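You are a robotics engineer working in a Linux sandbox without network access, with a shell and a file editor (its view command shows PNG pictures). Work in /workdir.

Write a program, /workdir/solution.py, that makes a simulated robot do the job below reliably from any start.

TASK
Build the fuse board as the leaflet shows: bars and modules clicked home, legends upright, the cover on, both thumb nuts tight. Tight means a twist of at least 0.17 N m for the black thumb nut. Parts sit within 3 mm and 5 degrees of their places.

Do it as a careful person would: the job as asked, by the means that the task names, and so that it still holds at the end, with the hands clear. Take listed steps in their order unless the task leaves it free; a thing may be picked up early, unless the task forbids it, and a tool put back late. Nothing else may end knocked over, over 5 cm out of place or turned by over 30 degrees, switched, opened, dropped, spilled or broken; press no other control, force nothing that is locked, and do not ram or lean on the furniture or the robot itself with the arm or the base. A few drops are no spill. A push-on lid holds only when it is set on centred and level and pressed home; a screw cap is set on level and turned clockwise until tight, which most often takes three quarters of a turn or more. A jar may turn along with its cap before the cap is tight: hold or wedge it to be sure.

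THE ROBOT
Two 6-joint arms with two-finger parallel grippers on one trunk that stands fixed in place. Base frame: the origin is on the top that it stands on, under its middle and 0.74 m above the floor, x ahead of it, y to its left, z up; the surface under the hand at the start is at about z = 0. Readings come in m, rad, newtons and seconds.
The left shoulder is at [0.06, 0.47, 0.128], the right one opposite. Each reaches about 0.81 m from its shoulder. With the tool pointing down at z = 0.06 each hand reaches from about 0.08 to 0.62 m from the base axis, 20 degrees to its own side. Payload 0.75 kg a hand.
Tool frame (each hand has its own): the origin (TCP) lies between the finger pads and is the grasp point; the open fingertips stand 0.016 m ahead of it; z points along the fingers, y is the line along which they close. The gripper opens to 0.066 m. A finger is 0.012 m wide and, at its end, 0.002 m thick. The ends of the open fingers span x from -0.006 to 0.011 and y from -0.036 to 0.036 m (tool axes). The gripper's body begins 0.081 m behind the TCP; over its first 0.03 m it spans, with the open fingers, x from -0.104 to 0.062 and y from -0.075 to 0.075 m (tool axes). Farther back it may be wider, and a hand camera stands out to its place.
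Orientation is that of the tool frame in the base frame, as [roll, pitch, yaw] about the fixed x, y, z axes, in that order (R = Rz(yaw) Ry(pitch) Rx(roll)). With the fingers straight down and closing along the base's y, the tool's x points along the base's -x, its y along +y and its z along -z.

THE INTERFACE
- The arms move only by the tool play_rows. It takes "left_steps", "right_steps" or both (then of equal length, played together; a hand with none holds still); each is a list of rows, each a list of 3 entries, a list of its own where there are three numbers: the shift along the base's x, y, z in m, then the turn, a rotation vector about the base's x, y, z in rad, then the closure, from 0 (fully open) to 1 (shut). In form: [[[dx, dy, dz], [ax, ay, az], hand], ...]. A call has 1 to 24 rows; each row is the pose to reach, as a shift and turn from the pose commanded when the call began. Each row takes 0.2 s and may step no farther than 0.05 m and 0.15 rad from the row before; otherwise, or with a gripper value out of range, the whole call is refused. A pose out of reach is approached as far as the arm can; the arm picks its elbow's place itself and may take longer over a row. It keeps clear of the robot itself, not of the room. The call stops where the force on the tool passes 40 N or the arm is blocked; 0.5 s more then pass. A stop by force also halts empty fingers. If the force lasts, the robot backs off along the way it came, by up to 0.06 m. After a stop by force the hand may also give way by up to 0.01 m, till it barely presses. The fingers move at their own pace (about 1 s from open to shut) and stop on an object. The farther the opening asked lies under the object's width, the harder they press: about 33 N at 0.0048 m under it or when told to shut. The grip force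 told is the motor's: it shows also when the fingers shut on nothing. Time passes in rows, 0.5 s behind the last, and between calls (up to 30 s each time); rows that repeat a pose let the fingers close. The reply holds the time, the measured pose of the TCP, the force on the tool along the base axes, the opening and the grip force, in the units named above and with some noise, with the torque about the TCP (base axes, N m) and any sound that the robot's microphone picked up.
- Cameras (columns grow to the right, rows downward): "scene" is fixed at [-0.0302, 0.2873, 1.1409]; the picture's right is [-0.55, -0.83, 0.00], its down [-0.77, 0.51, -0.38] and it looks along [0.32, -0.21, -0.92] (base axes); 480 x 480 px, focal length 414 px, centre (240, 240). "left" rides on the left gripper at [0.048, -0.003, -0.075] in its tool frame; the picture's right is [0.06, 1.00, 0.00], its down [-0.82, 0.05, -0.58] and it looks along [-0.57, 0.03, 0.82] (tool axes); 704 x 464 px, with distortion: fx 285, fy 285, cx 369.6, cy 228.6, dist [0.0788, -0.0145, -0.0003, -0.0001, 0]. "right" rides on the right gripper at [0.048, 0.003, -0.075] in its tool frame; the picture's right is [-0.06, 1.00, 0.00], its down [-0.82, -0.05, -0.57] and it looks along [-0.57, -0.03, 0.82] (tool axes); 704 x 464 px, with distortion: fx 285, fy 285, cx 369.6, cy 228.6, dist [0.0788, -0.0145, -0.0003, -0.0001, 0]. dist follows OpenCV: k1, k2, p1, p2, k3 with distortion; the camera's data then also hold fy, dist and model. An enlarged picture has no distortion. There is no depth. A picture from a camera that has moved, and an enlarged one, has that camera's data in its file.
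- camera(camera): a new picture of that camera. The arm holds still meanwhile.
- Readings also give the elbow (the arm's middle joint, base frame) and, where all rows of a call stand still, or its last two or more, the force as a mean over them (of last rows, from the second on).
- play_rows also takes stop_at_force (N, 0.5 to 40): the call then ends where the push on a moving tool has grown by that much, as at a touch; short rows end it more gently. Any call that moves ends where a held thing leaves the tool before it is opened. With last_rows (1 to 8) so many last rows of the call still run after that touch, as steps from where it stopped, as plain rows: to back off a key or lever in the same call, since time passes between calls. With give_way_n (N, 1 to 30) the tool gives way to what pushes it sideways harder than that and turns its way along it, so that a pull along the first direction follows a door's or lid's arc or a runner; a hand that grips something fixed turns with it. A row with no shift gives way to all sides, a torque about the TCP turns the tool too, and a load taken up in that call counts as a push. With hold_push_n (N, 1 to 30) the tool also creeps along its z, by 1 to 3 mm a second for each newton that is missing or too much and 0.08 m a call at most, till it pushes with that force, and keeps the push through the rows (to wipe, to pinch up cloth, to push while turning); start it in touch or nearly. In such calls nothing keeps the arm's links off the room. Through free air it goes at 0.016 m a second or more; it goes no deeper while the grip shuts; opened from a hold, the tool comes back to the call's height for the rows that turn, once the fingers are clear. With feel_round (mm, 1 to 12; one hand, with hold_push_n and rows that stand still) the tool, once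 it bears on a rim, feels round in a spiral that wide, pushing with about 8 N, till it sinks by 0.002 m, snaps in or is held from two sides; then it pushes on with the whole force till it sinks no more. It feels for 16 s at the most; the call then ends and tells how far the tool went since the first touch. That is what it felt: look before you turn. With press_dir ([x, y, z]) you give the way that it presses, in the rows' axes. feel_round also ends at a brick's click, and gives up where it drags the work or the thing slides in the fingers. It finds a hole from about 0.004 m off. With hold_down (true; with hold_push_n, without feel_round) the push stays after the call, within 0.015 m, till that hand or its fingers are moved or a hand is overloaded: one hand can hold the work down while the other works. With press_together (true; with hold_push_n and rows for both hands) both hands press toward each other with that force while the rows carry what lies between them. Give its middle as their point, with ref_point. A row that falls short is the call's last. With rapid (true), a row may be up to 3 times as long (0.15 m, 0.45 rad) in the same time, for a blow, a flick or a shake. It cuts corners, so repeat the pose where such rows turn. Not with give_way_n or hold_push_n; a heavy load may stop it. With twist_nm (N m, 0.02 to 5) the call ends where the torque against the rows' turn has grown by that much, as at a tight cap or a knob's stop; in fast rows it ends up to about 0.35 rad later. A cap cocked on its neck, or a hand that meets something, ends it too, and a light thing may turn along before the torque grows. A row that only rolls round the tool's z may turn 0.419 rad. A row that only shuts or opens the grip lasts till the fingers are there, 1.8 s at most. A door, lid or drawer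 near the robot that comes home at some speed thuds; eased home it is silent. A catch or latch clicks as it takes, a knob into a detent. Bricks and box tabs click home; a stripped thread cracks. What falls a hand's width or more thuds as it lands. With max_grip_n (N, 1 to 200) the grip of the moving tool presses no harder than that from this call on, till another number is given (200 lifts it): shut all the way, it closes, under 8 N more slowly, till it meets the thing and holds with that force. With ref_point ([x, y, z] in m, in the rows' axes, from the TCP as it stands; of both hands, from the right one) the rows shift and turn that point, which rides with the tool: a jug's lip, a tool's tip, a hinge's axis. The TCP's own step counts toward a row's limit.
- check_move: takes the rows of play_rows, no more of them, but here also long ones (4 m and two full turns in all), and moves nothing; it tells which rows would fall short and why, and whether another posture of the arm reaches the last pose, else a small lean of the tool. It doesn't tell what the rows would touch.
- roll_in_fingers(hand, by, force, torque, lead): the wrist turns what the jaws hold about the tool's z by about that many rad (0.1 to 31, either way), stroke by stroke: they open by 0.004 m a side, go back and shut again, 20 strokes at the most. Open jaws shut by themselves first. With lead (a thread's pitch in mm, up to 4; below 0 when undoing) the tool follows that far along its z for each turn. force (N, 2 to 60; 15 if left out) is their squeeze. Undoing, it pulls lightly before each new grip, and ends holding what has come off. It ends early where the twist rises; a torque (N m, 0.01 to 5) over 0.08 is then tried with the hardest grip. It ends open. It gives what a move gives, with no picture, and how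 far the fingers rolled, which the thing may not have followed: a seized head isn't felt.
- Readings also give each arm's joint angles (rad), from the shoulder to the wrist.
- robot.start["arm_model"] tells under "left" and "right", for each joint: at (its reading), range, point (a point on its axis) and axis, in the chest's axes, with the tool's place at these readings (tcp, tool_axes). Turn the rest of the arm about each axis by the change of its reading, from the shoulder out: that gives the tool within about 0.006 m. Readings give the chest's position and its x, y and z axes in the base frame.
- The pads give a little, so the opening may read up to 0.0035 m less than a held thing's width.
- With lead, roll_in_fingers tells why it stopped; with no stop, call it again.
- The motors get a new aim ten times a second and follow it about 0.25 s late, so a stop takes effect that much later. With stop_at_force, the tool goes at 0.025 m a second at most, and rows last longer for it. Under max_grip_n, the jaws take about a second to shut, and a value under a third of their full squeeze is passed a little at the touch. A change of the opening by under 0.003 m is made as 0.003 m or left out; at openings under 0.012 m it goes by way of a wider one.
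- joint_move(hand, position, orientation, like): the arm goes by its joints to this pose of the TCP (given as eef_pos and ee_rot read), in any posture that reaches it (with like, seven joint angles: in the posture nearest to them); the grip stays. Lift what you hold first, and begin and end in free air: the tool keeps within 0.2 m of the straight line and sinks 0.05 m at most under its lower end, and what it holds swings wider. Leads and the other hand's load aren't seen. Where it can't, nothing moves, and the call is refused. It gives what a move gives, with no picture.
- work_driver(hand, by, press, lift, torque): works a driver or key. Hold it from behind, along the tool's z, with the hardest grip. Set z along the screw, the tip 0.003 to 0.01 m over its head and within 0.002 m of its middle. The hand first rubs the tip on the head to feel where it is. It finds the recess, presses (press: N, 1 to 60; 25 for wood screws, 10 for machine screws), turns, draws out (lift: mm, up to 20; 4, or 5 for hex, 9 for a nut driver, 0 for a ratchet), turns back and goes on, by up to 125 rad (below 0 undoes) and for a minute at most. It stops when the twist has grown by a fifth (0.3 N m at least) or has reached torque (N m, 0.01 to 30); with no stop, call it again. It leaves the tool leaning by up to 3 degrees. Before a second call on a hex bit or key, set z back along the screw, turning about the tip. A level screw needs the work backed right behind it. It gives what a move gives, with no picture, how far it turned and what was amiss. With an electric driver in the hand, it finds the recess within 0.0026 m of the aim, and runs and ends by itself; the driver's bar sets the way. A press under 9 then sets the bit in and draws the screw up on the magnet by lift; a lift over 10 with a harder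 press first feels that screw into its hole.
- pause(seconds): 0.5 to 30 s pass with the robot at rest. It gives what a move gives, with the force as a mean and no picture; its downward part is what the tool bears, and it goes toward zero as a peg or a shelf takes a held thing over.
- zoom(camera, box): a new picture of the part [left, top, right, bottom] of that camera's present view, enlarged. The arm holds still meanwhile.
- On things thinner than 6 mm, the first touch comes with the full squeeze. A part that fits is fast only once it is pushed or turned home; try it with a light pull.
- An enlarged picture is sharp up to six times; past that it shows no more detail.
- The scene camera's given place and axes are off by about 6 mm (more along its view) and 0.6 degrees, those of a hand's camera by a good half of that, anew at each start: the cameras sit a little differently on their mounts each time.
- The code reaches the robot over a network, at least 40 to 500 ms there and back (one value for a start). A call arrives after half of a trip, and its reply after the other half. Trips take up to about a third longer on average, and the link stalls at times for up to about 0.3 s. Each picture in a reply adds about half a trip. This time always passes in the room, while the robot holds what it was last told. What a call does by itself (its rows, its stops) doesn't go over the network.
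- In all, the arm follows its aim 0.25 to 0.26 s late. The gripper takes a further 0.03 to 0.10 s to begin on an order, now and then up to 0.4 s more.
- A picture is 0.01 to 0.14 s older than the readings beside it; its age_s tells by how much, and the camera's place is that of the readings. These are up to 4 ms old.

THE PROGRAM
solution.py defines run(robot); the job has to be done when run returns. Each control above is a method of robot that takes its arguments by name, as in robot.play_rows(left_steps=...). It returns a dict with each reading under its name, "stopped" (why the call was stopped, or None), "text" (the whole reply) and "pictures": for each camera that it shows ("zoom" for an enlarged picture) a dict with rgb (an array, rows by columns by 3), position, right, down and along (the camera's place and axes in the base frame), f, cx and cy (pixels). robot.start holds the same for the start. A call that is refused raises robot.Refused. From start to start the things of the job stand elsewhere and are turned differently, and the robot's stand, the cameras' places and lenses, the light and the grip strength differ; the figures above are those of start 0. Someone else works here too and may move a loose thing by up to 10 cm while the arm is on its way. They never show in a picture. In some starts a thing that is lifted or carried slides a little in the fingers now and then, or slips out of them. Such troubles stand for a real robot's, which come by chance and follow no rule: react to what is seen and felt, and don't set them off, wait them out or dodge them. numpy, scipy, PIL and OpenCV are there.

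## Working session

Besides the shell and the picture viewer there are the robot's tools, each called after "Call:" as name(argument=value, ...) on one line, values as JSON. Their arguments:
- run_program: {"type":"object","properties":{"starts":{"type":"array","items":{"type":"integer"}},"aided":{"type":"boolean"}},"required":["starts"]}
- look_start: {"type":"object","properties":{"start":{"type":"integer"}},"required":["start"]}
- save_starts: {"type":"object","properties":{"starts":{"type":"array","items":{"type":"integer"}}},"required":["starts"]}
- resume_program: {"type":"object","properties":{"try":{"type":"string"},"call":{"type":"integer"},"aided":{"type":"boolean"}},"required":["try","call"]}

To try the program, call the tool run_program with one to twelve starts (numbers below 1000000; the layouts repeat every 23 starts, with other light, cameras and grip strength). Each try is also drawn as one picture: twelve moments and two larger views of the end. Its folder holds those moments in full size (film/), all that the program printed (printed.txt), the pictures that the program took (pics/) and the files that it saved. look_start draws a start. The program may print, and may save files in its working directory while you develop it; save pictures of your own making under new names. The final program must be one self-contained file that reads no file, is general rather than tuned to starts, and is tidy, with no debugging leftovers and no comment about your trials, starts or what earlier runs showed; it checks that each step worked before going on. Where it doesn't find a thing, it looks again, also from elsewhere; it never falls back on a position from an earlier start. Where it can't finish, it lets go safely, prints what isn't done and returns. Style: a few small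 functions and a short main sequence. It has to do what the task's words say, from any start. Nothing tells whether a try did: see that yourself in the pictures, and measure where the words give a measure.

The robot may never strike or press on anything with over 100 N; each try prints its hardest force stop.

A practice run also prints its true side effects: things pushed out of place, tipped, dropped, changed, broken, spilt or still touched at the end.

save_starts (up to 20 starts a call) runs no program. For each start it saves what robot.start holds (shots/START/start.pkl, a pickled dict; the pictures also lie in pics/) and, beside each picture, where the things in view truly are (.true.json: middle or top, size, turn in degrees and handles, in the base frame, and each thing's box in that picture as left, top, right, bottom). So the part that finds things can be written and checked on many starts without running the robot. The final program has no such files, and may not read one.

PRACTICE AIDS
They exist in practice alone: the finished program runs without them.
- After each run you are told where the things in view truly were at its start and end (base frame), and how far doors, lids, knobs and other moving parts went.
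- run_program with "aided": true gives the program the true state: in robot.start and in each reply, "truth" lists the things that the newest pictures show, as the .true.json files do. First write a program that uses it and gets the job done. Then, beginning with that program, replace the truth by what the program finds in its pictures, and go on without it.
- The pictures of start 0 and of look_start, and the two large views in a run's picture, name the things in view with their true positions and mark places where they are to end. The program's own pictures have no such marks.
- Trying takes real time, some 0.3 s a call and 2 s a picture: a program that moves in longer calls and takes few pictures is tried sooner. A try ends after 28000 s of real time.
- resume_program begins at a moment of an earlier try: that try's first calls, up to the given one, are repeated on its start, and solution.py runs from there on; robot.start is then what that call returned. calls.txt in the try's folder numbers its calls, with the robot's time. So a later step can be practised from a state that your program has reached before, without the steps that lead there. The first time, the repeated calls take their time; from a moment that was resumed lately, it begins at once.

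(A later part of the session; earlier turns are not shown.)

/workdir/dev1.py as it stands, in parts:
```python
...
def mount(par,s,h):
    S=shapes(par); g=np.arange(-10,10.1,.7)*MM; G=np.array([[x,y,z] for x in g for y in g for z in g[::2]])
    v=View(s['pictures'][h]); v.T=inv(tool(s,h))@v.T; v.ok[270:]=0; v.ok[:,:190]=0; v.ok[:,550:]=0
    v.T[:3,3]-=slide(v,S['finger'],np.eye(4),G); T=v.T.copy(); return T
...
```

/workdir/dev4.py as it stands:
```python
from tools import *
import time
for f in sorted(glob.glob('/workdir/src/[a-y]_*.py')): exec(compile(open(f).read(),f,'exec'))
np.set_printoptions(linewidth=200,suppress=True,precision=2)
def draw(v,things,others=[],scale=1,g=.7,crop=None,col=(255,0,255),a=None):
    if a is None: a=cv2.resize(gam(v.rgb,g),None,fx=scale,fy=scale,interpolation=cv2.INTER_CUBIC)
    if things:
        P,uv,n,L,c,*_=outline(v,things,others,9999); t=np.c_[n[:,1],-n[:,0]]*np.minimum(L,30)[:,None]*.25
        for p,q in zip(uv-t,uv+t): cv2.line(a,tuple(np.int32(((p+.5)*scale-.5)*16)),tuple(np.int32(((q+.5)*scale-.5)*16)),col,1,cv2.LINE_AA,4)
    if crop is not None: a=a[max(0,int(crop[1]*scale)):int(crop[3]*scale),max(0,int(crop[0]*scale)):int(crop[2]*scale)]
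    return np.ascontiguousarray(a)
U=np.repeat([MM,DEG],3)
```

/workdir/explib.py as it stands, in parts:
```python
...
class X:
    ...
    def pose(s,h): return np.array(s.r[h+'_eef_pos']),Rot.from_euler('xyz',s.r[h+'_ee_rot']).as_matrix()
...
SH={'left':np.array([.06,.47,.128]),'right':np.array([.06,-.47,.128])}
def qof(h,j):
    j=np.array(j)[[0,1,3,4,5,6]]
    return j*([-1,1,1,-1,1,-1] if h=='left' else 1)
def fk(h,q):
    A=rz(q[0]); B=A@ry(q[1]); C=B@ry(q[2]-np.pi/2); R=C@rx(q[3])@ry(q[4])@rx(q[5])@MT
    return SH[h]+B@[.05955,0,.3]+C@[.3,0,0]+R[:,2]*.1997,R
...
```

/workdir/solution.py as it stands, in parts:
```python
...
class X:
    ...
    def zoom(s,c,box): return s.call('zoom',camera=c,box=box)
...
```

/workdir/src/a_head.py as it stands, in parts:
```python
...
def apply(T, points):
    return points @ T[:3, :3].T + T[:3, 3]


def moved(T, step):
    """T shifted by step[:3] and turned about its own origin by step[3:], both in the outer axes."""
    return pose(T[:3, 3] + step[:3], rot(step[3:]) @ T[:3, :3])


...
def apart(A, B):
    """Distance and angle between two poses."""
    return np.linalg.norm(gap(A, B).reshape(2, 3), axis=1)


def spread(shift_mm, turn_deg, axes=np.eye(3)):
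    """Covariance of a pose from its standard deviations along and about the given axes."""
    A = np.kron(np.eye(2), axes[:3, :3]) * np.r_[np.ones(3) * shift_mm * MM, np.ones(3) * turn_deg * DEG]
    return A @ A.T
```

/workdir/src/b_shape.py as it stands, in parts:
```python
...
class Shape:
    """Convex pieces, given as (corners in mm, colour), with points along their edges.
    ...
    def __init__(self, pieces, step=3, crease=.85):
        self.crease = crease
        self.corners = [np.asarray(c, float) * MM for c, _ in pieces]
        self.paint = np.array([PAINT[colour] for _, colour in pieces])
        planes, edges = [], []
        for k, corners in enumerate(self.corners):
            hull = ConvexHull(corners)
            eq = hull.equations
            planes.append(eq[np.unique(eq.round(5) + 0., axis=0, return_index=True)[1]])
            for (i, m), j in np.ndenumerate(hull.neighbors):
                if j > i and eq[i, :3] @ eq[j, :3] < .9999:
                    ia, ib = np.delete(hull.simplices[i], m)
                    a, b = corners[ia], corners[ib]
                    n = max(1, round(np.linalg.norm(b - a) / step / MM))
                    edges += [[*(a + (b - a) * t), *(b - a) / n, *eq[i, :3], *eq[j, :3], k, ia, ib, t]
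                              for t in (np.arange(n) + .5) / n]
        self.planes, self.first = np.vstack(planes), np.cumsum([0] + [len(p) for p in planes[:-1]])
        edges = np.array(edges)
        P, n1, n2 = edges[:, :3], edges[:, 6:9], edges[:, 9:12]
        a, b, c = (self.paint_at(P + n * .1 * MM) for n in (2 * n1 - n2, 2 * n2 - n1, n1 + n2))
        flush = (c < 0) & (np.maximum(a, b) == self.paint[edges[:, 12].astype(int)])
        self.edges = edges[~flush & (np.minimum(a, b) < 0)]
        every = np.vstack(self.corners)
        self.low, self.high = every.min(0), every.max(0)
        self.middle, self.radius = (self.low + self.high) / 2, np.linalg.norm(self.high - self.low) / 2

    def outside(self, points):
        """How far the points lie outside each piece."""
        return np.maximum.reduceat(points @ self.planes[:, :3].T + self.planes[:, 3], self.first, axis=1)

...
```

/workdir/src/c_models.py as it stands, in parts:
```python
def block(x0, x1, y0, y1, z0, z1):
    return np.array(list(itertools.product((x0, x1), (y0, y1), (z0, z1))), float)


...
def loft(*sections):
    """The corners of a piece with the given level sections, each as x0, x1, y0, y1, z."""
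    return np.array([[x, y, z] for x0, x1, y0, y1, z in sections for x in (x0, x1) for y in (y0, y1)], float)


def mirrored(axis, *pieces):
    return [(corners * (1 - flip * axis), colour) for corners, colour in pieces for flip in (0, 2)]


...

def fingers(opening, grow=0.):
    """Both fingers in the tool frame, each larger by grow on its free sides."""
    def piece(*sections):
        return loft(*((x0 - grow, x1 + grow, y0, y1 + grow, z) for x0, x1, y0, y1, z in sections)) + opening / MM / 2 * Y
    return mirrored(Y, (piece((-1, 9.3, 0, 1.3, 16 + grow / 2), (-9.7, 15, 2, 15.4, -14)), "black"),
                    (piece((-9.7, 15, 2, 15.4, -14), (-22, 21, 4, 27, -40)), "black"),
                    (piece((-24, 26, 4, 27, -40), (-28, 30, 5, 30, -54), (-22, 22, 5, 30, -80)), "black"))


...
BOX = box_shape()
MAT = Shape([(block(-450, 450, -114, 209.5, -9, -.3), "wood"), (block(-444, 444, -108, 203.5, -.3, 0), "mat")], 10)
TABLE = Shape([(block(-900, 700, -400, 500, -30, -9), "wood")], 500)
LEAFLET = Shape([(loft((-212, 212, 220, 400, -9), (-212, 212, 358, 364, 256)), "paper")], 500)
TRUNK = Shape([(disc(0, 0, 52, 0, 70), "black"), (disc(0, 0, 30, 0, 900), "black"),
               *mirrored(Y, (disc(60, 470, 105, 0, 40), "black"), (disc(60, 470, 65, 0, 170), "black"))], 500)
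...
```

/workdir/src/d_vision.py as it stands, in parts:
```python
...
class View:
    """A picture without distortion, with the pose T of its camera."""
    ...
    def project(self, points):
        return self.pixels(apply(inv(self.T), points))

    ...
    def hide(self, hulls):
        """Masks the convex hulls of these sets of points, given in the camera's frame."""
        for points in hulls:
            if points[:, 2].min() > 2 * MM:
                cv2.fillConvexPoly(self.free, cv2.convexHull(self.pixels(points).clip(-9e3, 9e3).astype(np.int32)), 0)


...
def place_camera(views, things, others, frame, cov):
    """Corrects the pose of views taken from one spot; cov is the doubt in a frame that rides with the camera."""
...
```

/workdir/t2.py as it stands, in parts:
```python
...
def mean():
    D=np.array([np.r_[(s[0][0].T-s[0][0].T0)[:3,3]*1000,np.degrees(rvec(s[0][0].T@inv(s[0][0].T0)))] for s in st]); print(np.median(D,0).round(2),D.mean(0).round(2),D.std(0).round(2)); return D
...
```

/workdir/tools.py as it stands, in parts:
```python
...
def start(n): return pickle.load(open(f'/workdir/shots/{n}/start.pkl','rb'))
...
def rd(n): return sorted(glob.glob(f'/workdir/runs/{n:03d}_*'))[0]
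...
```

```bash
cd /workdir; cat > src/e_arm.py <<'E'


# ---------------------------------------------------------------- arms

UPPER_ARM, FOREARM, HAND, REACH = np.array([.05955, 0, .3]), .3, .1997, .59
LOWEST, HIGHEST = np.array([-2, -1.7, .15, -2.95, .3, -2.98]), np.array([2, 1.17, 3, 2.95, 2.12, 2.98])
STIFFNESS = np.array([300, 300, 300, 100, 100, 100])
ENCODER_STEP = 1.53e-3
ARM_ERRORS = np.r_[[.035] * 6, .002, .002, [2 * MM] * 3, [.5 * DEG] * 3, .03, .03, .004, .06, [.6 * MM] * 3, [.15 * DEG] * 3]


class Setback(Exception):
    """Something did not go as planned; the step can be tried anew."""


def links(q):
    """Poses of the upper arm, the forearm and the tool, from the shoulder."""
    upper = rot(Z * q[0]) @ rot(Y * q[1])
    fore = upper @ rot(Y * (q[2] - np.pi / 2))
    tool = fore @ rot(X * q[3]) @ rot(Y * q[4]) @ rot(X * q[5]) @ rot(Y * np.pi / 2)
    elbow = upper @ UPPER_ARM
    return pose(R=upper), pose(elbow, fore), pose(elbow + FOREARM * fore[:, 0] + HAND * tool[:, 2], tool)


def joints_for(T):
    """Joint angles for a tool pose given from the shoulder, and how far out the wrist is."""
    wrist, upper = T[:3, 3] - HAND * T[:3, 2], np.linalg.norm(UPPER_ARM)
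    out, span = np.hypot(*wrist[:2]), np.linalg.norm(wrist)
    swing = np.arctan2(wrist[1], wrist[0])
    rise = np.arctan2(wrist[2], out) + np.arccos(min(1, (upper ** 2 + span ** 2 - FOREARM ** 2) / (2 * upper * span)))
    lift = np.arctan2(UPPER_ARM[2], UPPER_ARM[0]) - rise
    dip = np.arctan2(upper * np.sin(rise) - wrist[2], out - upper * np.cos(rise))
    W = (rot(Z * swing) @ rot(Y * dip)).T @ T[:3, :3] @ rot(-Y * np.pi / 2)
    return np.array([swing, lift, dip - lift + np.pi / 2, np.arctan2(W[1, 0], -W[2, 0]),
                     np.arccos(np.clip(W[0, 0], -1, 1)), np.arctan2(W[0, 1], W[0, 2])]), span


def slope(function, x):
    """How the pose function(x) moves with each entry of x."""
    return np.array([gap(function(x), function(x + d)) for d in 1e-4 * np.eye(len(x))]).T / 1e-4


def weight_torque(q):
    """The torques that carry the arm's own weight."""
    dip = q[1] + q[2] - np.pi / 2
    s4, c4, s5, c5 = np.sin(q[3]), np.cos(q[3]), np.sin(q[4]), np.cos(q[4])
    elbow = -3.9 * np.cos(dip) - .7 * (np.cos(dip) * c5 - np.sin(dip) * c4 * s5)
    shoulder = elbow - 22.3 * (rot(Y * q[1]) @ UPPER_ARM)[0]
    return np.array([0, shoulder, elbow, .7 * np.cos(dip) * s4 * s5, .7 * (np.sin(dip) * s5 - np.cos(dip) * c4 * c5), 0])


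def lead(q, way):
    """By how much the command must lie ahead of joints that move this way, against sag and friction."""
    load = weight_torque(q)
    friction = np.array([2.5, 1.2 + 1.96 * abs(load[1]), 10.4, 4.5, 4.5, 4.5])
    return (load * [0, 2.2, 2.45, 20, 20, 0] + way * friction) * 1e-3


class Arm:
    """One arm: its readings, its commands and what is known of its errors."""

    def __init__(self, robot, side):
        self.robot, self.side = robot, side
        self.signs = np.array([-1, 1, 1, -1, 1, -1]) if side == "left" else np.ones(6)
        self.shoulder = pose([.06, .47 if side == "left" else -.47, .128])
        self.error, self.doubt = np.zeros(len(ARM_ERRORS)), np.diag(ARM_ERRORS ** 2)
        self.read(robot.start)
        self.aim, self.synced, self.way, self.bias = self.q, False, np.ones(6, int), np.zeros((3, 6))
        self.closure, self.held, self.grip, self.last_seen = 0., None, None, self.tool()
        self.mount = self.told_mount = inv(self.told(self.q)) @ View(robot.start["pictures"][side]).T

    def read(self, reply):
        self.q = np.delete(reply[self.side + "_joint angles"], 2) * self.signs
        self.opening, self.force = reply[self.side + "_grip_width"], np.array(reply[self.side + "_contact_force"])
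        self.reply = reply

    def told(self, q):
        return self.shoulder @ links(q)[2]

    def frames(self, q, error):
        """True poses of the base and of the tool on its flange, and the true joints' offsets."""
        in_hand = error[8:14] + error[18:]
        base = pose(error[14:17], rot(Z * error[17]))
        return base, pose(in_hand[:3], rot(in_hand[3:])), error[:6] + np.r_[0, error[6:8], 0, 0, 0] * weight_torque(q)

    def tool(self, q=None, error=None):
        """Where the tool truly is at these joint readings."""
        q = self.q if q is None else q
        base, in_hand, offsets = self.frames(q, self.error if error is None else error)
        return base @ self.told(q + offsets) @ in_hand

    def solve(self, T):
        """The joint readings that put the tool at T, or None."""
        base, in_hand, _ = self.frames(self.q, self.error)
        q, span = joints_for(inv(base @ self.shoulder) @ T @ inv(in_hand))
        q = q - self.frames(q, self.error)[2]
        return q if span < REACH and (q > LOWEST).all() and (q < HIGHEST).all() else None

    def expect(self):
        """Doubt in the tool's pose; what was learnt at the last look fades with the way gone since."""
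        fade = np.ones(len(self.error))
        fade[18:] = .7 * np.exp(-apart(self.last_seen, self.tool()) @ [10, 3])
        self.error, self.last_seen = self.error * fade, self.tool()
        self.doubt = self.doubt * np.outer(fade, fade) + np.diag((1 - fade ** 2) * ARM_ERRORS ** 2)
        J = slope(lambda error: self.tool(error=error), self.error)
        return J @ self.doubt @ J.T

    def learn(self, T, doubt):
        """Takes in that the tool was seen to be at T."""
        for _ in range(2):
            J = slope(lambda error: self.tool(error=error), self.error)
            expected = J @ self.doubt @ J.T
            gain = self.doubt @ J.T @ np.linalg.inv(expected)
            self.error = self.error + gain @ gap(self.tool(), T)
        self.doubt = self.doubt + gain @ (doubt - expected) @ gain.T

    def call(self, control, **arguments):
        self.read(getattr(self.robot, control)(**arguments))
        if self.reply["stopped"]:
            self.synced = False
            self.aim = self.q + lead(self.q, 0)
        return self.reply

    def play(self, aims, **options):
        """Commands these joint angles, one a row; longer steps are split. Gives the sounds heard."""
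        rows, heard = [], ""
        for a, b in zip([self.aim, *aims], aims):
            n = int(max(apart(self.told(a), self.told(b)) / [.046, .138])) + 1
            rows += [a + (b - a) * (k + 1) / n for k in range(n)]
        for some in np.array_split(rows, -(-len(rows) // 21)):
            steps = [gap(self.told(self.aim), self.told(q)) for q in some]
            self.aim = some[-1]
            rows = {self.side + "_steps": [[s[:3].tolist(), s[3:].tolist(), self.closure] for s in steps]}
            heard += str(self.call("play_rows", **rows, **options).get("sound", ""))
            if self.reply["stopped"]:
                break
        return heard

    def follow(self, path, **options):
        """Goes through these joint readings, leading each joint by its sag and friction."""
        aims, last, moved_joints = [self.aim], self.q, np.zeros(6, bool)
        for q in path:
            moving = abs(q - last) > .6 * ENCODER_STEP
            self.way = np.where(moving, np.sign(q - last), self.way).astype(int)
            aims.append(np.where(moving, q + lead(q, self.way) + self.bias[self.way, range(6)], aims[-1]))
            last, moved_joints = np.where(moving, q, last), moved_joints | moving
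        return self.play(aims[1:], **options), moved_joints

    def move(self, path, settle=0):
        """Follows a path through free air and learns the joints' friction from where they come to rest."""
        for _ in range(settle + 1):
            moved_joints = self.follow(path)[1]
            if self.reply["stopped"]:
                raise Setback(f"{self.side} arm stopped: {self.reply['stopped']}")
            cells = self.way[moved_joints], np.flatnonzero(moved_joints)
            self.bias[cells] = (self.aim - self.q - lead(self.q, self.way)).clip(-.02, .02)[moved_joints]
            path = path[-1:]
            if abs(self.q - path[0]).max() < 1.2 * ENCODER_STEP:
                break

    def line(self, T, step=.01):
        """Joint readings along the straight way to the tool pose T."""
        here = self.tool()
        n = int(max(apart(here, T) / [step, 5 * step])) + 1
        path = [self.solve(moved(here, gap(here, T) * (k + 1) / n)) for k in range(n)]
        if any(q is None for q in path):
            raise Setback(f"{self.side} arm cannot go straight there")
        return path

    def sync(self):
        """Gives the arm a known command again."""
        if not self.synced:
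            aim = self.q + lead(self.q, 0)
            T = self.told(aim)
            self.call("joint_move", hand=self.side, position=T[:3, 3].tolist(),
                      orientation=Rotation.from_matrix(T[:3, :3]).as_euler("xyz").tolist())
            self.aim, self.synced = aim, True

    def open_to(self, opening, **options):
        self.closure = float(np.clip(1 - opening / .066, 0, 1))
        self.play([self.aim], **options)
E
cat > t22.py <<'E'
from dev4 import *
import explib as E
rng=np.random.default_rng(0)
def Upot(q):
    u,f,t=links(q); ze=f[2,3]; w=t[:3,3]-HAND*t[:3,2]
    return 9.81*(.52*ze+.425*(ze+w[2])+.9*(w[2]+.08*t[2,2]))
for _ in range(4):
    q=rng.uniform(LOWEST,HIGHEST)*[.4,.4,.6,.3,1,1]
    p,R=E.fk('left',q); T=links(q)[2]
    print(abs(T[:3,3]+E.SH['left']-p).max(),abs(T[:3,:3]-R).max(),abs(joints_for(T)[0]-q).max())
    print(np.array([(Upot(q+d)-Upot(q))/1e-5 for d in np.eye(6)*1e-5]),weight_torque(q))
E
OMP_NUM_THREADS=1 python t22.py
```

```text
1.1102230246251565e-16 2.220446049250313e-16 3.141592653589794
[ 0.    1.52  0.34  0.11 -0.7   0.  ] [ 0.    1.53  0.34  0.11 -0.69  0.  ]
5.551115123125783e-17 2.220446049250313e-16 2.220446049250313e-16
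[ 0.   -6.01 -3.65  0.44 -0.17  0.  ] [ 0.   -6.01 -3.65  0.44 -0.16  0.  ]
1.1102230246251565e-16 3.3306690738754696e-16 6.661338147750939e-16
[ 0.    0.13 -2.8  -0.24 -0.41  0.  ] [ 0.    0.14 -2.8  -0.23 -0.4   0.  ]
1.1102230246251565e-16 2.220446049250313e-16 3.1415926535897936
[ 0.   -0.34 -0.33  0.02 -0.7   0.  ] [ 0.   -0.34 -0.33  0.02 -0.7   0.  ]
```

```bash
cd /workdir; cat > t23.py <<'E'
from dev4 import *
import explib as E
D=load(9); s=start(13)
for h in('left','right'):
    given=inv(pose(*E.fk(h,E.qof(h,s[h+'_joint angles']))))@View(s['pictures'][h]).T
    R=[]
    for d in D:
        if d['kind']==h:
            q=E.qof(h,d['state'][h+'_joint angles'])
            q2=joints_for(inv(pose(E.SH[h]))@View(d).T@inv(given))[0]
            R.append((q2-q)*1000)
    R=np.array(R); print(h,R.mean(0),R.std(0),abs(R).max(0))
    print(R[:12].round(1).T)
# stiffness from readings
L=pickle.load(open(rd(9)+'/log.pkl','rb')); A=[];B=[]
for l in L:
    if 'qc' in l and l['name']=='play_rows' and not l['r']['stopped'] and l['tag'] in('view','press'):
        h=l['hand']; r=l['r']; q=E.qof(h,r[h+'_joint angles']); J=slope(lambda q:links(q)[2],q)
        tau=J.T@np.r_[r[h+'_contact_force'],r[h+'_ft_torque']]; A.append(np.r_[l['qc']-q,tau,weight_torque(q)])
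A=np.array(A); A=A[abs(A[:,:6]).max(1)<.08]
for j in range(6):
    M=np.c_[A[:,6+j],A[:,12+j],np.ones(len(A))]; c=np.linalg.lstsq(M,A[:,j],rcond=None)[0]; print(j,len(A),'1/k',-1/c[0],'sag',c[1]*1000,c[2]*1000,'res',(A[:,j]-M@c).std()*1000,'tau sd',A[:,6+j].std())
E
OMP_NUM_THREADS=1 python t23.py
```

```text
left [-0.58  0.09 -1.57 -0.96  0.97 -0.33] [1.69 2.3  3.23 1.89 1.8  1.52] [ 5.8   7.15 12.13  4.22  5.92  4.94]
[[ -2.9  -0.7   0.9  -0.3  -0.1  -2.1  -2.3  -1.7   0.4   0.8   1.4   0.6]
 [  5.5  -0.9  -1.8   2.1  -0.7  -1.4   2.1  -0.6   0.5   7.1  -0.    0.2]
 [-10.8  -0.1   1.5  -0.1  -0.6   1.7  -3.    0.6  -1.8 -12.1   0.    0.9]
 [ -1.8   0.4   0.1  -0.4   2.4   0.6  -2.5   0.1  -0.8  -0.7  -3.    0.8]
 [  5.9  -1.3  -2.   -0.4   0.4   1.2   0.4   2.8  -0.3   5.2   0.7  -2. ]
 [ -1.4   0.6   0.6  -0.6  -0.    0.2  -2.2  -2.3   0.4  -0.5  -0.4   1.2]]
right [ 2.73 -4.41  5.99 -0.35 -2.36  3.33] [1.72 4.92 8.21 1.85 2.67 3.5 ] [ 5.27 13.91 23.02  4.84  8.73 15.05]
[[  4.5   1.3   5.3   3.4   0.5   3.4   4.2   4.7  -1.8   3.    0.3   3.7]
 [  0.7 -12.5  -1.1 -12.2 -13.9  -9.  -10.2  -5.9  -0.4 -10.3  -0.1  -6.8]
 [ -1.7  19.6   0.3  23.   22.7  11.1  13.8  10.5  -0.6  15.1  -1.    9. ]
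 [ -2.2  -1.4  -4.8  -0.9   1.   -0.6  -2.4   1.2  -1.    2.3   0.4   1.3]
 [  1.   -5.8   0.4  -8.7  -7.   -5.1  -3.9  -3.4   0.8  -4.5   0.7  -3.9]
 [  4.   -1.2   7.4   3.4  -2.8   3.4   4.9   4.   -0.8   0.9   0.7   3.7]]
0 51 1/k -2769.4543140673545 sag 0.0 0.20256350695468706 res 4.213140333671503 tau sd 0.41882948284176447
1 51 1/k 251.7124254643341 sag -0.10464157987428026 -10.704503408563282 res 17.584808873192433 tau sd 3.2123477551241315
2 51 1/k 207.64102598156805 sag 3.511673331100135 4.770396942660411 res 7.5742048399078605 tau sd 1.9293582684630215
3 51 1/k -125.68924527390365 sag 33.459329418148705 0.12463122092264421 res 4.527786639139872 tau sd 0.1645614953363512
4 51 1/k 795.1258871288261 sag 28.66426366253294 -4.51325828560705 res 14.890059174996814 tau sd 1.174833272532269
5 51 1/k -27.355201383685706 sag 0.0 -1.0974584447845006 res 6.954652500714242 tau sd 0.025907470633783854
```

```bash
cd /workdir; cat > t23.py <<'E'
from dev4 import *
import explib as E
D=load(9); s=start(13)
def tool(s,h): return pose(s[h+'_eef_pos'],Rot.from_euler('xyz',s[h+'_ee_rot']).as_matrix())
L=pickle.load(open(rd(9)+'/log.pkl','rb')); byn={l['n']:l for l in L}
for h in('left','right'):
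    given=inv(tool(s,h))@View(s['pictures'][h]).T; print(given[:3,3]*1000)
    R=[];F=[];N=[]
    for d in D:
        if d['kind']==h:
            q=E.qof(h,d['state'][h+'_joint angles'])
            R.append(gap(given,inv(tool(d['state'],h))@View(d).T)*1000); F.append(gap(pose(*E.fk(h,q)),tool(d['state'],h))*1000)
    R=np.array(R); F=np.array(F); print(h,R.mean(0),R.std(0),abs(R).max(0)); print(F.mean(0),F.std(0))
    print(R[:14].round(1).T)
# does an idle arm creep? compare readings of the arm in successive replies in which it has no rows
P=None
for l in L:
    if 'left_eef_pos' in l['r']:
        if P is not None and l['name']=='play_rows':
            for h in('left','right'):
                if h+'_steps' not in l['args'] and h+'_steps' in P['args']: print(l['n'],h,(E.qof(h,l['r'][h+'_joint angles'])-E.qof(h,P['r'][h+'_joint angles']))*1000)
        P=l
E
OMP_NUM_THREADS=1 python t23.py
```

```text
[ 48.94  -3.41 -74.02]
left [-0.61  0.04  0.07  0.42 -0.63 -0.03] [0.58 0.4  0.34 0.95 1.6  0.91] [1.9  0.87 0.91 2.65 4.33 2.2 ]
[ 0.12 -0.01  0.07 -0.49 -0.29  0.92] [0.22 0.26 0.34 1.19 1.16 1.1 ]
[[-1.9 -0.2 -0.3 -0.6 -0.5 -0.4 -1.8  0.4 -0.5 -1.1 -0.  -0.2 -1.4 -0.1]
 [ 0.7 -0.1  0.4 -0.3 -0.   0.7  0.1  0.9 -0.3 -0.2  0.   0.1  0.6  0.2]
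 [-0.4  0.   0.1  0.6 -0.2 -0.3  0.4 -0.2  0.   0.2 -0.1  0.7  0.4  0.1]
 [-0.   0.9  1.6  0.4 -0.7  0.6 -0.3 -1.1  0.9 -1.2  0.7  0.3 -1.1  0.2]
 [-1.   0.9  0.5 -1.1 -2.  -0.5 -1.8 -0.5  0.8  1.2  4.2 -1.5 -2.7  1.3]
 [-0.5  0.3  0.4  0.3 -1.1 -0.5 -0.1  0.7 -0.   0.5 -0.6  1.2  1.3 -1.6]]
[ 48.85   1.81 -75.03]
right [-0.14  1.66  0.   -0.99 -0.24 -0.12] [0.73 0.86 0.56 1.17 1.02 2.26] [1.52 2.84 1.19 4.01 2.56 6.13]
[ 0.14  0.09 -0.06  0.01 -0.21 -1.4 ] [0.29 0.18 0.35 1.35 1.07 1.  ]
[[ 0.2 -1.5  0.2 -1.5 -1.4 -0.4 -0.4  0.2 -0.9 -1.5  0.3 -0.5  0.3 -0. ]
 [ 1.5  2.3  1.7  2.6  2.6  2.8  2.4  2.5 -0.2  2.3 -0.1  2.5  2.5  1. ]
 [-0.2  0.  -0.6 -0.2  0.1  0.5 -0.6  0.4 -0.3  0.1 -0.1 -0.3 -0.9 -1.2]
 [-0.8 -1.6 -0.4 -3.   0.2 -1.7 -0.9 -1.6  0.3 -1.9  0.8 -2.   0.1 -4. ]
 [-0.  -0.9  1.   1.5 -1.9  0.4  2.6 -0.1 -0.3 -1.4 -0.4 -0.5 -0.7 -2.2]
 [-0.6 -0.2 -0.7 -1.5 -0.7  1.4  1.6 -1.3 -0.3 -0.8  0.3 -0.5  5.9  6.1]]
68 left [0. 2. 1. 0. 0. 0.]
105 right [ 0.  0. -1.  2.  1.  2.]
132 left [ 0. -5.  5. -1. -2. -2.]
```

```bash
cd /workdir; cat > t23.py <<'E'
from dev4 import *
import explib as E
D=load(9); s=start(13)
def tool(s,h): return pose(s[h+'_eef_pos'],Rot.from_euler('xyz',s[h+'_ee_rot']).as_matrix())
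L=pickle.load(open(rd(9)+'/log.pkl','rb')); byn={l['n']:l for l in L}
h='right'
for n in range(23):
    s=start(n); print(n,[ (inv(tool(s,h))@View(s['pictures'][h]).T)[:3,3].round(4)*1000 for h in('left','right')],s['pictures']['right']['age_s']) if n%3==0 or n==13 else 0
s=start(13)
for d in D:
    if d['cam']==h:
        M=inv(tool(d['state'],h))@View(d).T; l=byn[d['n']-1]; st=l['args'].get(h+'_steps',[[[0]*3]*2]*2)
        print(d['id'],d['kind'],M[:3,3]*1000,d['age_s'],'base diff',(View(d).T[:3,3]-apply(tool(d['state'],h),np.array([.048,.003,-.075])))*1000,'last row',(np.array(st[-1][0])-np.array(st[-2][0] if len(st)>1 else 0))*1000)
E
OMP_NUM_THREADS=1 python t23.py
```

```text
0 [array([ 48.7,  -2.8, -73.8]), array([ 49.3,   3.6, -75.1])] 0.032
3 [array([ 48.6,  -3. , -74. ]), array([ 48.4,   1.8, -74.7])] 0.038
6 [array([ 49. ,  -3. , -73.8]), array([ 48.8,   2.2, -75.1])] 0.024
9 [array([ 47.2,  -3.6, -74. ]), array([ 46.5,   2.3, -75.2])] 0.088
12 [array([ 47.7,  -2. , -73.9]), array([ 47.3,   4. , -75.3])] 0.04
13 [array([ 48.9,  -3.4, -74. ]), array([ 48.8,   1.8, -75. ])] 0.021
15 [array([ 48.1,  -3.4, -73.8]), array([ 48.2,   1.7, -75.3])] 0.046
18 [array([ 48.9,  -2.6, -73.7]), array([ 49.5,   3.1, -75.1])] 0.024
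21 [array([ 48.7,  -3.4, -73.9]), array([ 48.4,   1.9, -75.1])] 0.05
84 right [ 49.02   3.35 -75.28] 0.039 base diff [-0.93 -0.54 -0.32] last row [-24.22  24.12  -6.83]
86 right [ 47.33   4.08 -75.02] 0.046 base diff [-1.03 -0.62  0.4 ] last row [ 1.46 -0.89  0.46]
89 right [ 49.03   3.5  -75.63] 0.041 base diff [-0.96 -0.87  0.14] last row [-7.42 -5.83 -0.4 ]
91 right [ 47.4    4.43 -75.23] 0.037 base diff [-1.42 -0.64  0.24] last row [0.68 1.31 0.37]
93 right [ 47.49   4.44 -74.95] 0.021 base diff [-1.19 -0.9   0.28] last row [ 4.19 -6.04 -0.44]
96 right [ 48.47   4.65 -74.5 ] 0.03 base diff [-1.45 -0.83 -0.62] last row [-22.7   -9.98 -11.96]
98 right [ 48.43   4.19 -75.66] 0.042 base diff [-0.5  -1.13  0.71] last row [-7.38 11.98 12.13]
100 right [ 49.05   4.28 -74.59] 0.03 base diff [-1.09 -1.29 -0.27] last row [-0.78 -7.3   0.05]
103 right [ 47.96   1.65 -75.37] 0.029 base diff [-0.54 -1.23  0.38] last row [-4.99  4.49 -2.79]
107 right [ 47.34   4.15 -74.9 ] 0.033 base diff [-1.21 -0.54  0.15] last row [ 3.88 -3.82  3.17]
109 right [ 49.16   1.7  -75.15] 0.037 base diff [-0.9  -1.49  0.19] last row [-0.85  0.67  0.21]
112 right [ 48.33   4.26 -75.29] 0.04 base diff [-0.96 -0.9   0.23] last row [ 0.95 -1.88 -0.26]
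114 right [ 49.2    4.3  -75.92] 0.039 base diff [-1.47 -1.34  0.17] last row [-6.23 -7.06 -3.47]
116 right [ 48.81   2.85 -76.22] 0.039 base diff [-0.99 -0.81  0.72] last row [-7.18  7.13  2.32]
119 right [ 49.3    3.44 -75.7 ] 0.02 base diff [-0.81 -1.28  0.3 ] last row [ 8.08 -1.96 10.3 ]
120 zoom [ 49.24   3.37 -75.99] 0.04 base diff [-0.81 -1.28  0.6 ] last row [0 0 0]
122 right [ 49.4    2.09 -74.46] 0.02 base diff [-1.02 -1.4   0.25] last row [-0.44 -7.5   5.48]
124 right [ 49.61   2.9  -74.48] 0.018 base diff [-0.57 -1.57  0.31] last row [ -0.88 -11.57  -2.24]
158 right [ 49.26   3.11 -74.6 ] 0.039 base diff [-1.14 -0.66  0.15] last row [ 0.73 20.3   3.17]
160 right [ 49.03   3.34 -74.75] 0.016 base diff [-0.96 -0.43  0.34] last row [ -0.  28. -28.]
162 right [ 49.28   3.24 -74.67] 0.036 base diff [-1.16 -0.63  0.28] last row [  0.  14. -14.]
164 right [ 49.46   3.46 -74.05] 0.037 base diff [-1.76 -0.38  0.11] last row [ -0.  14. -14.]
166 right [ 49.2    2.88 -74.23] 0.038 base diff [-1.27 -0.59 -0.29] last row [  0.  14. -14.]
```

```bash
cd /workdir; python - <<'E'
import re
p='src/e_arm.py'; s=open(p).read()
s=s.replace("self.mount = self.told_mount = inv","self.mount = inv")
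open(p,'w').write(s)
p='src/c_models.py'; s=open(p).read()
a=s.index("def fingers("); b=s.index("BOX = ")
s=s[:a]+'''@lru_cache(None)
def fingers(opening, grow):
    """Both fingers in the tool frame, this many mm apart and larger by a margin that grows away from the tips."""
    def piece(more, *sections):
        return loft(*((x0 - more, x1 + more, y0, y1 + more, z) for x0, x1, y0, y1, z in sections)) + opening / 2 * Y
    return Shape(mirrored(Y, (piece(grow, (-1, 9.3, 0, 1.3, 16 + grow / 2), (-9.7, 15, 2, 15.4, -14)), "black"),
                          (piece(2 * grow, (-9.7, 15, 2, 15.4, -14), (-22, 21, 4, 27, -40)), "black"),
                          (piece(3 * grow, (-24, 26, 4, 27, -40), (-28, 30, 5, 30, -54), (-22, 22, 5, 30, -80)), "black")))


FINGERTIPS = Shape([(corners / MM, "black") for corners in fingers(66, 0).corners[:2]], 1, crease=-1)
PALM = Shape([(corners, "black") for corners in (block(-28, 28, -83, 83, -114, -72), block(-49, 40, -28, 28, -146, -74),
                                                 block(20, 70, -19, 19, -104, -64), block(-112, -45, -32, 32, -150, -86),
                                                 block(-45, 45, -45, 45, -237, -135))], 10)
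ARM_LINKS = Shape([(block(-35, 95, -45, 45, 0, 335), "black")], 25), Shape([(block(0, 330, -40, 40, -35, 35), "black")], 25)
'''+s[b:]
open(p,'w').write(s)
E
cat > src/f_bench.py <<'E'


# ---------------------------------------------------------------- the bench, and ways through it

MAT_TOP, CRUISE = .009, .105


class Bench:
    """Both arms, the box and the parts that have been found."""

    def __init__(self, robot):
        self.arms, self.box, self.parts = [Arm(robot, "left"), Arm(robot, "right")], None, []

    def other(self, arm):
        return self.arms[arm is self.arms[0]]

    def things(self, but=()):
        """Shape and pose of all that rests on the bench."""
        fixed = [] if self.box is None else [(shape, self.box) for shape in (BOX, MAT, TABLE, LEAFLET)]
        but = [*but, *(arm.held for arm in self.arms)]
        return fixed + [(part.kind.shape, part.T) for part in self.parts if part not in but]


def hand(T, opening):
    return [(fingers(round(opening / MM), .6), T), (PALM, T)]


def load(arm, T):
    return [(arm.held.kind.shape, T @ inv(arm.grip))] if arm.held else []


def limbs(arm, q):
    base = arm.frames(q, arm.error)[0] @ arm.shoulder
    return [(shape, base @ T) for shape, T in zip(ARM_LINKS, links(q))]


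def body(arm, q):
    """Shape and pose of the hand, of what it holds and of the arm's links."""
    T = arm.tool(q)
    return hand(T, arm.opening) + load(arm, T) + limbs(arm, q)


def trunk(arm):
    return [(TRUNK, arm.frames(arm.q, arm.error)[0])]


def clearance(some, others, enough=.02):
    """The narrowest gap between two lists of things; wider gaps than enough are not measured."""
    for (a, A), (b, B) in itertools.product(some, others):
        T = inv(B) @ A
        middle, half = apply(T, a.middle), abs(T[:3, :3]) @ (a.high - a.low) / 2
        if (abs(middle - b.middle) < half + (b.high - b.low) / 2 + enough).all():
            for shape, points in ((b, apply(T, a.frame)), (a, apply(inv(T), b.frame))):
                points = points[(abs(points - shape.middle) < (shape.high - shape.low) / 2 + max(enough, 0)).all(1)]
                enough = shape.outside(points).min(initial=enough)
    return enough


def lowest(things):
    return min(apply(T, shape.frame)[:, 2].min() for shape, T in things)


def between(arm, stops, shift, turn):
    """Joint readings from stop to stop, so close that the tool moves by about this shift or turn."""
    path = []
    for a, b in zip(stops, stops[1:]):
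        poses = [arm.told(a + (b - a) * t) for t in np.linspace(0, 1, 9)]
        n = int(8 * max(max(apart(A, B) / [shift, turn]) for A, B in zip(poses, poses[1:]))) + 1
        path += [a + (b - a) * (k + 1) / n for k in range(n)]
    return path


def route(bench, arm, start, goal):
    """Stops of a free way from start to goal: wide of everything, and high up except near its ends."""
    obstacles = bench.things() + body(bench.other(arm), bench.other(arm).q)
    ends = [arm.tool(q) for q in (start, goal)]
    heights = np.array([lowest(body(arm, q)[:-2]) for q in (start, goal)])

    def room(q):
        things = body(arm, q)
        return min(clearance(things, obstacles), clearance(things[:-2], trunk(arm)))

    def free(q, climb):
        ways = np.array([apart(T, arm.tool(q)) @ [1, .05] for T in ends])
        return (lowest(body(arm, q)[:-2]) > min(CRUISE, *(heights + climb * ways)) - 3 * MM
                and room(q) > min(.015, *(rooms + .08 * ways - 1.5 * MM)))

    rooms, rng = np.array([room(start), room(goal)]), np.random.default_rng(0)
    for attempt in range(150):
        vias = []
        for T, height in zip(ends, heights) if attempt else ():
            wild = min(attempt - 1, 30) / 30
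            shift = Z * max(0, CRUISE + .015 - height) + wild * rng.uniform([-.12, -.12, -.03], [.06, .12, .1])
            vias.append(arm.solve(moved(T, np.r_[shift, wild * rng.normal(0, .2, 3)])))
        if all(q is not None for q in vias):
            path = between(arm, [start, *vias, goal], .015, .08)
            if all(free(path[k], .7 * (attempt < 100)) for k in rng.permutation(len(path))):
                return [start, *vias, goal]
    raise Setback(f"no free way for the {arm.side} arm")


def travel(bench, arm, goal, settle=0):
    arm.sync()
    path = between(arm, route(bench, arm, arm.q, goal), .04, .12)
    arm.move(path + path[-1:], settle)


def park(bench, arm):
    """Takes the arm out of the other's way."""
    goal = arm.solve(pose([.28, .92 * arm.shoulder[1, 3], .3], rot(Y * np.pi)))
    if abs(goal - arm.q).max() > .1:
        travel(bench, arm, goal)
E
cat > src/g_look.py <<'E'


# ---------------------------------------------------------------- looking

SIGHT_LINE = rot(-Y * 13 * DEG)


def snap(arm, points):
    """A wide picture, and an enlarged one of the points (or of the space before the fingers); poses in the tool frame."""
    wide = View(arm.robot.camera(camera=arm.side)["pictures"][arm.side])
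    wide.T = arm.mount
    uv = np.array([[200, 10], [540, 220]]) if points is None else wide.project(apply(inv(arm.tool()), points))
    size = np.array(wide.free.shape[::-1])
    low, high = uv.min(0).clip(0, size), uv.max(0).clip(0, size)
    half = size / 2 * np.clip(max((high - low + 30) / size), .2, .8)
    middle = np.clip((low + high) / 2, half, size - half)
    box = np.r_[middle - half, middle + half].astype(int).tolist()
    near = View(arm.robot.zoom(camera=arm.side, box=box)["pictures"]["zoom"])
    near.T = arm.mount
    return [wide, near]


def place_views(bench, arm, views):
    """Gives the views their pose on the bench, and masks the robot in them."""
    other = bench.other(arm)
    robot = [(fingers(round(arm.opening / MM), 1.2), arm.tool()), *hand(other.tool(), other.opening), *limbs(other, other.q)]
    for view in views:
        view.T = arm.tool() @ arm.mount
        view.hide(apply(inv(view.T) @ T, corners) for shape, T in robot for corners in shape.corners)
    return views


def calibrate(bench, arm, views):
    """Corrects the views, and the arm's errors, by where the box and the mat are seen."""
    doubt = arm.expect()
    things = place_views(bench, arm, views) and bench.things()
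    carried = [thing for a in bench.arms for thing in load(a, a.tool())]
    T, doubt, share = place_camera(views, things[:2], things[2:] + carried, arm.tool(), doubt)
    if share > .25:
        arm.learn(T, doubt)
    for view in views:
        view.T = arm.tool() @ arm.mount
    return share


def look(bench, arm, points=None):
    views = snap(arm, points)
    calibrate(bench, arm, views)
    return views


def find_camera(arm, views):
    """Puts the camera where the open fingertips in its pictures say that it sits on the hand."""
    T, _, share = fit(views, [(FINGERTIPS, np.eye(4))], [], np.eye(4), spread(3, .01), rounds=4)
    if share > .2:
        arm.mount = inv(T) @ arm.mount


def viewpoint(bench, arm, point, distance, slant=(0, 0), rolls=range(-180, 180, 20)):
    """Joint readings at which the camera sees the point from this far, slanted from above as near as it can be."""
    found, toward = [], (arm.shoulder[:3, 3] - point) * [1, 1, 0]
    for lean, roll in itertools.product((0, .15, .3, .5, .8), rolls):
        back = np.r_[slant, 1] + lean * toward / np.linalg.norm(toward)
        back /= np.linalg.norm(back)
        R = rot(np.cross(Z, back) / np.sinc(np.arccos(back[2]) / np.pi)) @ rot(Z * roll * DEG) @ rot(Y * np.pi) @ SIGHT_LINE.T
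        q = arm.solve(pose(point + distance * back - R @ arm.mount[:3, 3], R))
        if q is not None:
            found.append((6 * lean + abs(q - arm.q).max(), q))
    for _, q in sorted(found, key=lambda f: f[0]):
        things = body(arm, q)
        if min(clearance(things, bench.things()), clearance(things[:-2], trunk(arm))) > .019:
            return q
    raise Setback(f"the {arm.side} arm finds no place to look from")
E
python - <<'E'
p='/workdir/src/b_shape.py'; s=open(p).read()
s=s.replace("""        every = np.vstack(self.corners)
""","""        every = np.vstack(self.corners)
        self.frame = np.vstack([every, self.edges[:, :3]])
""")
open(p,'w').write(s)
E
cat > build.sh <<'E'
#!/bin/bash
# usage: build.sh [extra dev files...]
cd /workdir; cat src/[a-y]_*.py "$@" > solution.py; python -c "import ast;ast.parse(open('/workdir/solution.py').read())" && wc -l solution.py
E
chmod +x build.sh
cat > x_survey.py <<'E'


import pickle, time
def run(robot):
    bench=Bench(robot); L,R=bench.arms; out=[]; t0=time.time()
    def keep(tag,arm,views,share):
        out.append(dict(tag=tag,side=arm.side,q=arm.q.copy(),error=arm.error.copy(),mount=arm.mount.copy(),share=share,views=[dict(rgb=v.rgb,f=v.f,centre=v.centre,T=v.T,free=np.packbits(v.free),shape=v.free.shape) for v in views]))
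    try:
        bench.box=pose([.305,.045-(.05 if BOXSHIFT(robot) else 0),MAT_TOP],rot(-Z*np.pi/2))
        for arm in (R,L):
            park(bench,bench.other(arm))
            s=1 if arm is L else -1
            for k,(slant,d,roll) in enumerate((((0,0),.3,0),((-.3,.3*s),.25,-90*s),((.1,.3*s),.24,-150*s),((-.4,0),.24,30*s))):
                travel(bench,arm,viewpoint(bench,arm,bench.box[:3,3],d,slant,range(roll-20,roll+21,20)))
                views=snap(arm,apply(bench.box,BOX.corners[0]))
                if k==0: find_camera(arm,views)
                before=arm.tool(); share=calibrate(bench,arm,views); keep('cal',arm,views,share)
                print(arm.side,'cal',round(share,2),np.round(gap(before,arm.tool())/np.repeat([MM,DEG],3),1),robot_t(arm))
            for bx,by in (((-60,-80),(-60,130),(-330,130),(-330,-80)) if arm is L else ((190,-80),(190,130),(400,130),(400,-80))):
                travel(bench,arm,viewpoint(bench,arm,apply(bench.box,np.array([bx,by,20])*MM),.36,rolls=(-15,0,15)))
                views=snap(arm,None); before=arm.tool(); share=calibrate(bench,arm,views); keep('survey',arm,views,share)
                print(arm.side,'sur',round(share,2),np.round(gap(before,arm.tool())/np.repeat([MM,DEG],3),1),robot_t(arm))
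    finally:
        pickle.dump(dict(box=bench.box,looks=out),open('looks.pkl','wb')); print(time.time()-t0)
def BOXSHIFT(robot): return False
def robot_t(arm): return arm.reply['t']
E
./build.sh x_survey.py; cat > t24.py <<'E'
from dev4 import *
class R: start=start(13)
b=Bench(R); b.box=pose([.305,.045,MAT_TOP],rot(-Z*np.pi/2)); L,Rr=b.arms
t=time.time()
for arm in (Rr,L):
    o=b.other(arm); g=o.solve(pose([.28, .92 * o.shoulder[1, 3], .3], rot(Y * np.pi))); print(len(route(b,o,o.q,g))); o.q=g
    s=1 if arm is L else -1
    for k,(slant,d,roll) in enumerate((((0,0),.3,0),((-.3,.3*s),.25,-90*s),((.1,.3*s),.24,-150*s),((-.4,0),.24,30*s))):
        q=viewpoint(b,arm,b.box[:3,3],d,slant,range(roll-20,roll+21,20)); r=route(b,arm,arm.q,q); print(q,arm.tool(q)[:3,3],len(r),len(between(arm,r,.04,.12)),time.time()-t); arm.q=q
    for bx,by in (((-60,-80),(-60,130),(-330,130),(-330,-80)) if arm is L else ((190,-80),(190,130),(400,130),(400,-80))):
        q=viewpoint(b,arm,apply(b.box,np.array([bx,by,20])*MM),.36,rolls=(-15,0,15)); r=route(b,arm,arm.q,q); print(q,arm.tool(q)[:3,3],len(r),len(between(arm,r,.04,.12)),time.time()-t); arm.q=q
E
OMP_NUM_THREADS=1 python t24.py
```

```text
768 solution.py
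2
[0.98 0.47 0.95 0.23 1.55 0.97] [ 0.31 -0.01  0.22] 2 8 0.11838722229003906
[ 1.23  0.57  0.94 -0.17  1.5   0.03] [0.27 0.03 0.17] 2 11 0.15459370613098145
[ 1.11  0.64  0.83  0.01  1.55 -1.14] [0.3  0.02 0.17] 2 9 0.187516450881958
[ 1.22  0.68  0.76 -0.13  1.61  1.37] [0.28 0.04 0.16] 2 21 0.24462127685546875
[0.93 0.19 1.08 0.2  2.   1.  ] [ 0.26 -0.15  0.3 ] 2 6 0.27925539016723633
[0.56 0.19 1.1  0.21 1.71 0.83] [ 0.4  -0.21  0.3 ] 2 5 0.3061065673828125
[0.19 0.14 1.14 0.12 1.92 0.48] [ 0.43 -0.38  0.31] 2 5 0.33518290519714355
[ 0.51 -0.26  1.61  0.06  2.01  0.27] [ 0.26 -0.35  0.3 ] 2 5 0.3649144172668457
2
[-0.9   0.59  0.73 -0.23  1.89 -1.31] [0.33 0.06 0.23] 2 12 0.45064473152160645
[-1.16  0.24  1.45  0.17  1.31  0.01] [0.27 0.06 0.17] 2 15 0.5041563510894775
[-1.02  0.31  1.36 -0.02  1.35  1.24] [0.3  0.07 0.17] 2 9 0.5400171279907227
[-1.15  0.31  1.36  0.13  1.37 -1.34] [0.27 0.05 0.17] 2 21 0.6062464714050293
[-0.96  0.25  0.99 -0.23  1.97 -1.31] [0.25 0.12 0.31] 2 5 0.6395547389984131
[-0.61  0.29  0.97 -0.22  1.74 -0.9 ] [0.41 0.17 0.3 ] 2 5 0.6683828830718994
[-0.14  0.12  1.16 -0.11  1.92 -0.43] [0.42 0.4  0.31] 2 7 0.7098186016082764
[-0.44 -0.29  1.63 -0.04  2.02 -0.19] [0.26 0.37 0.31] 2 5 0.7375006675720215
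```

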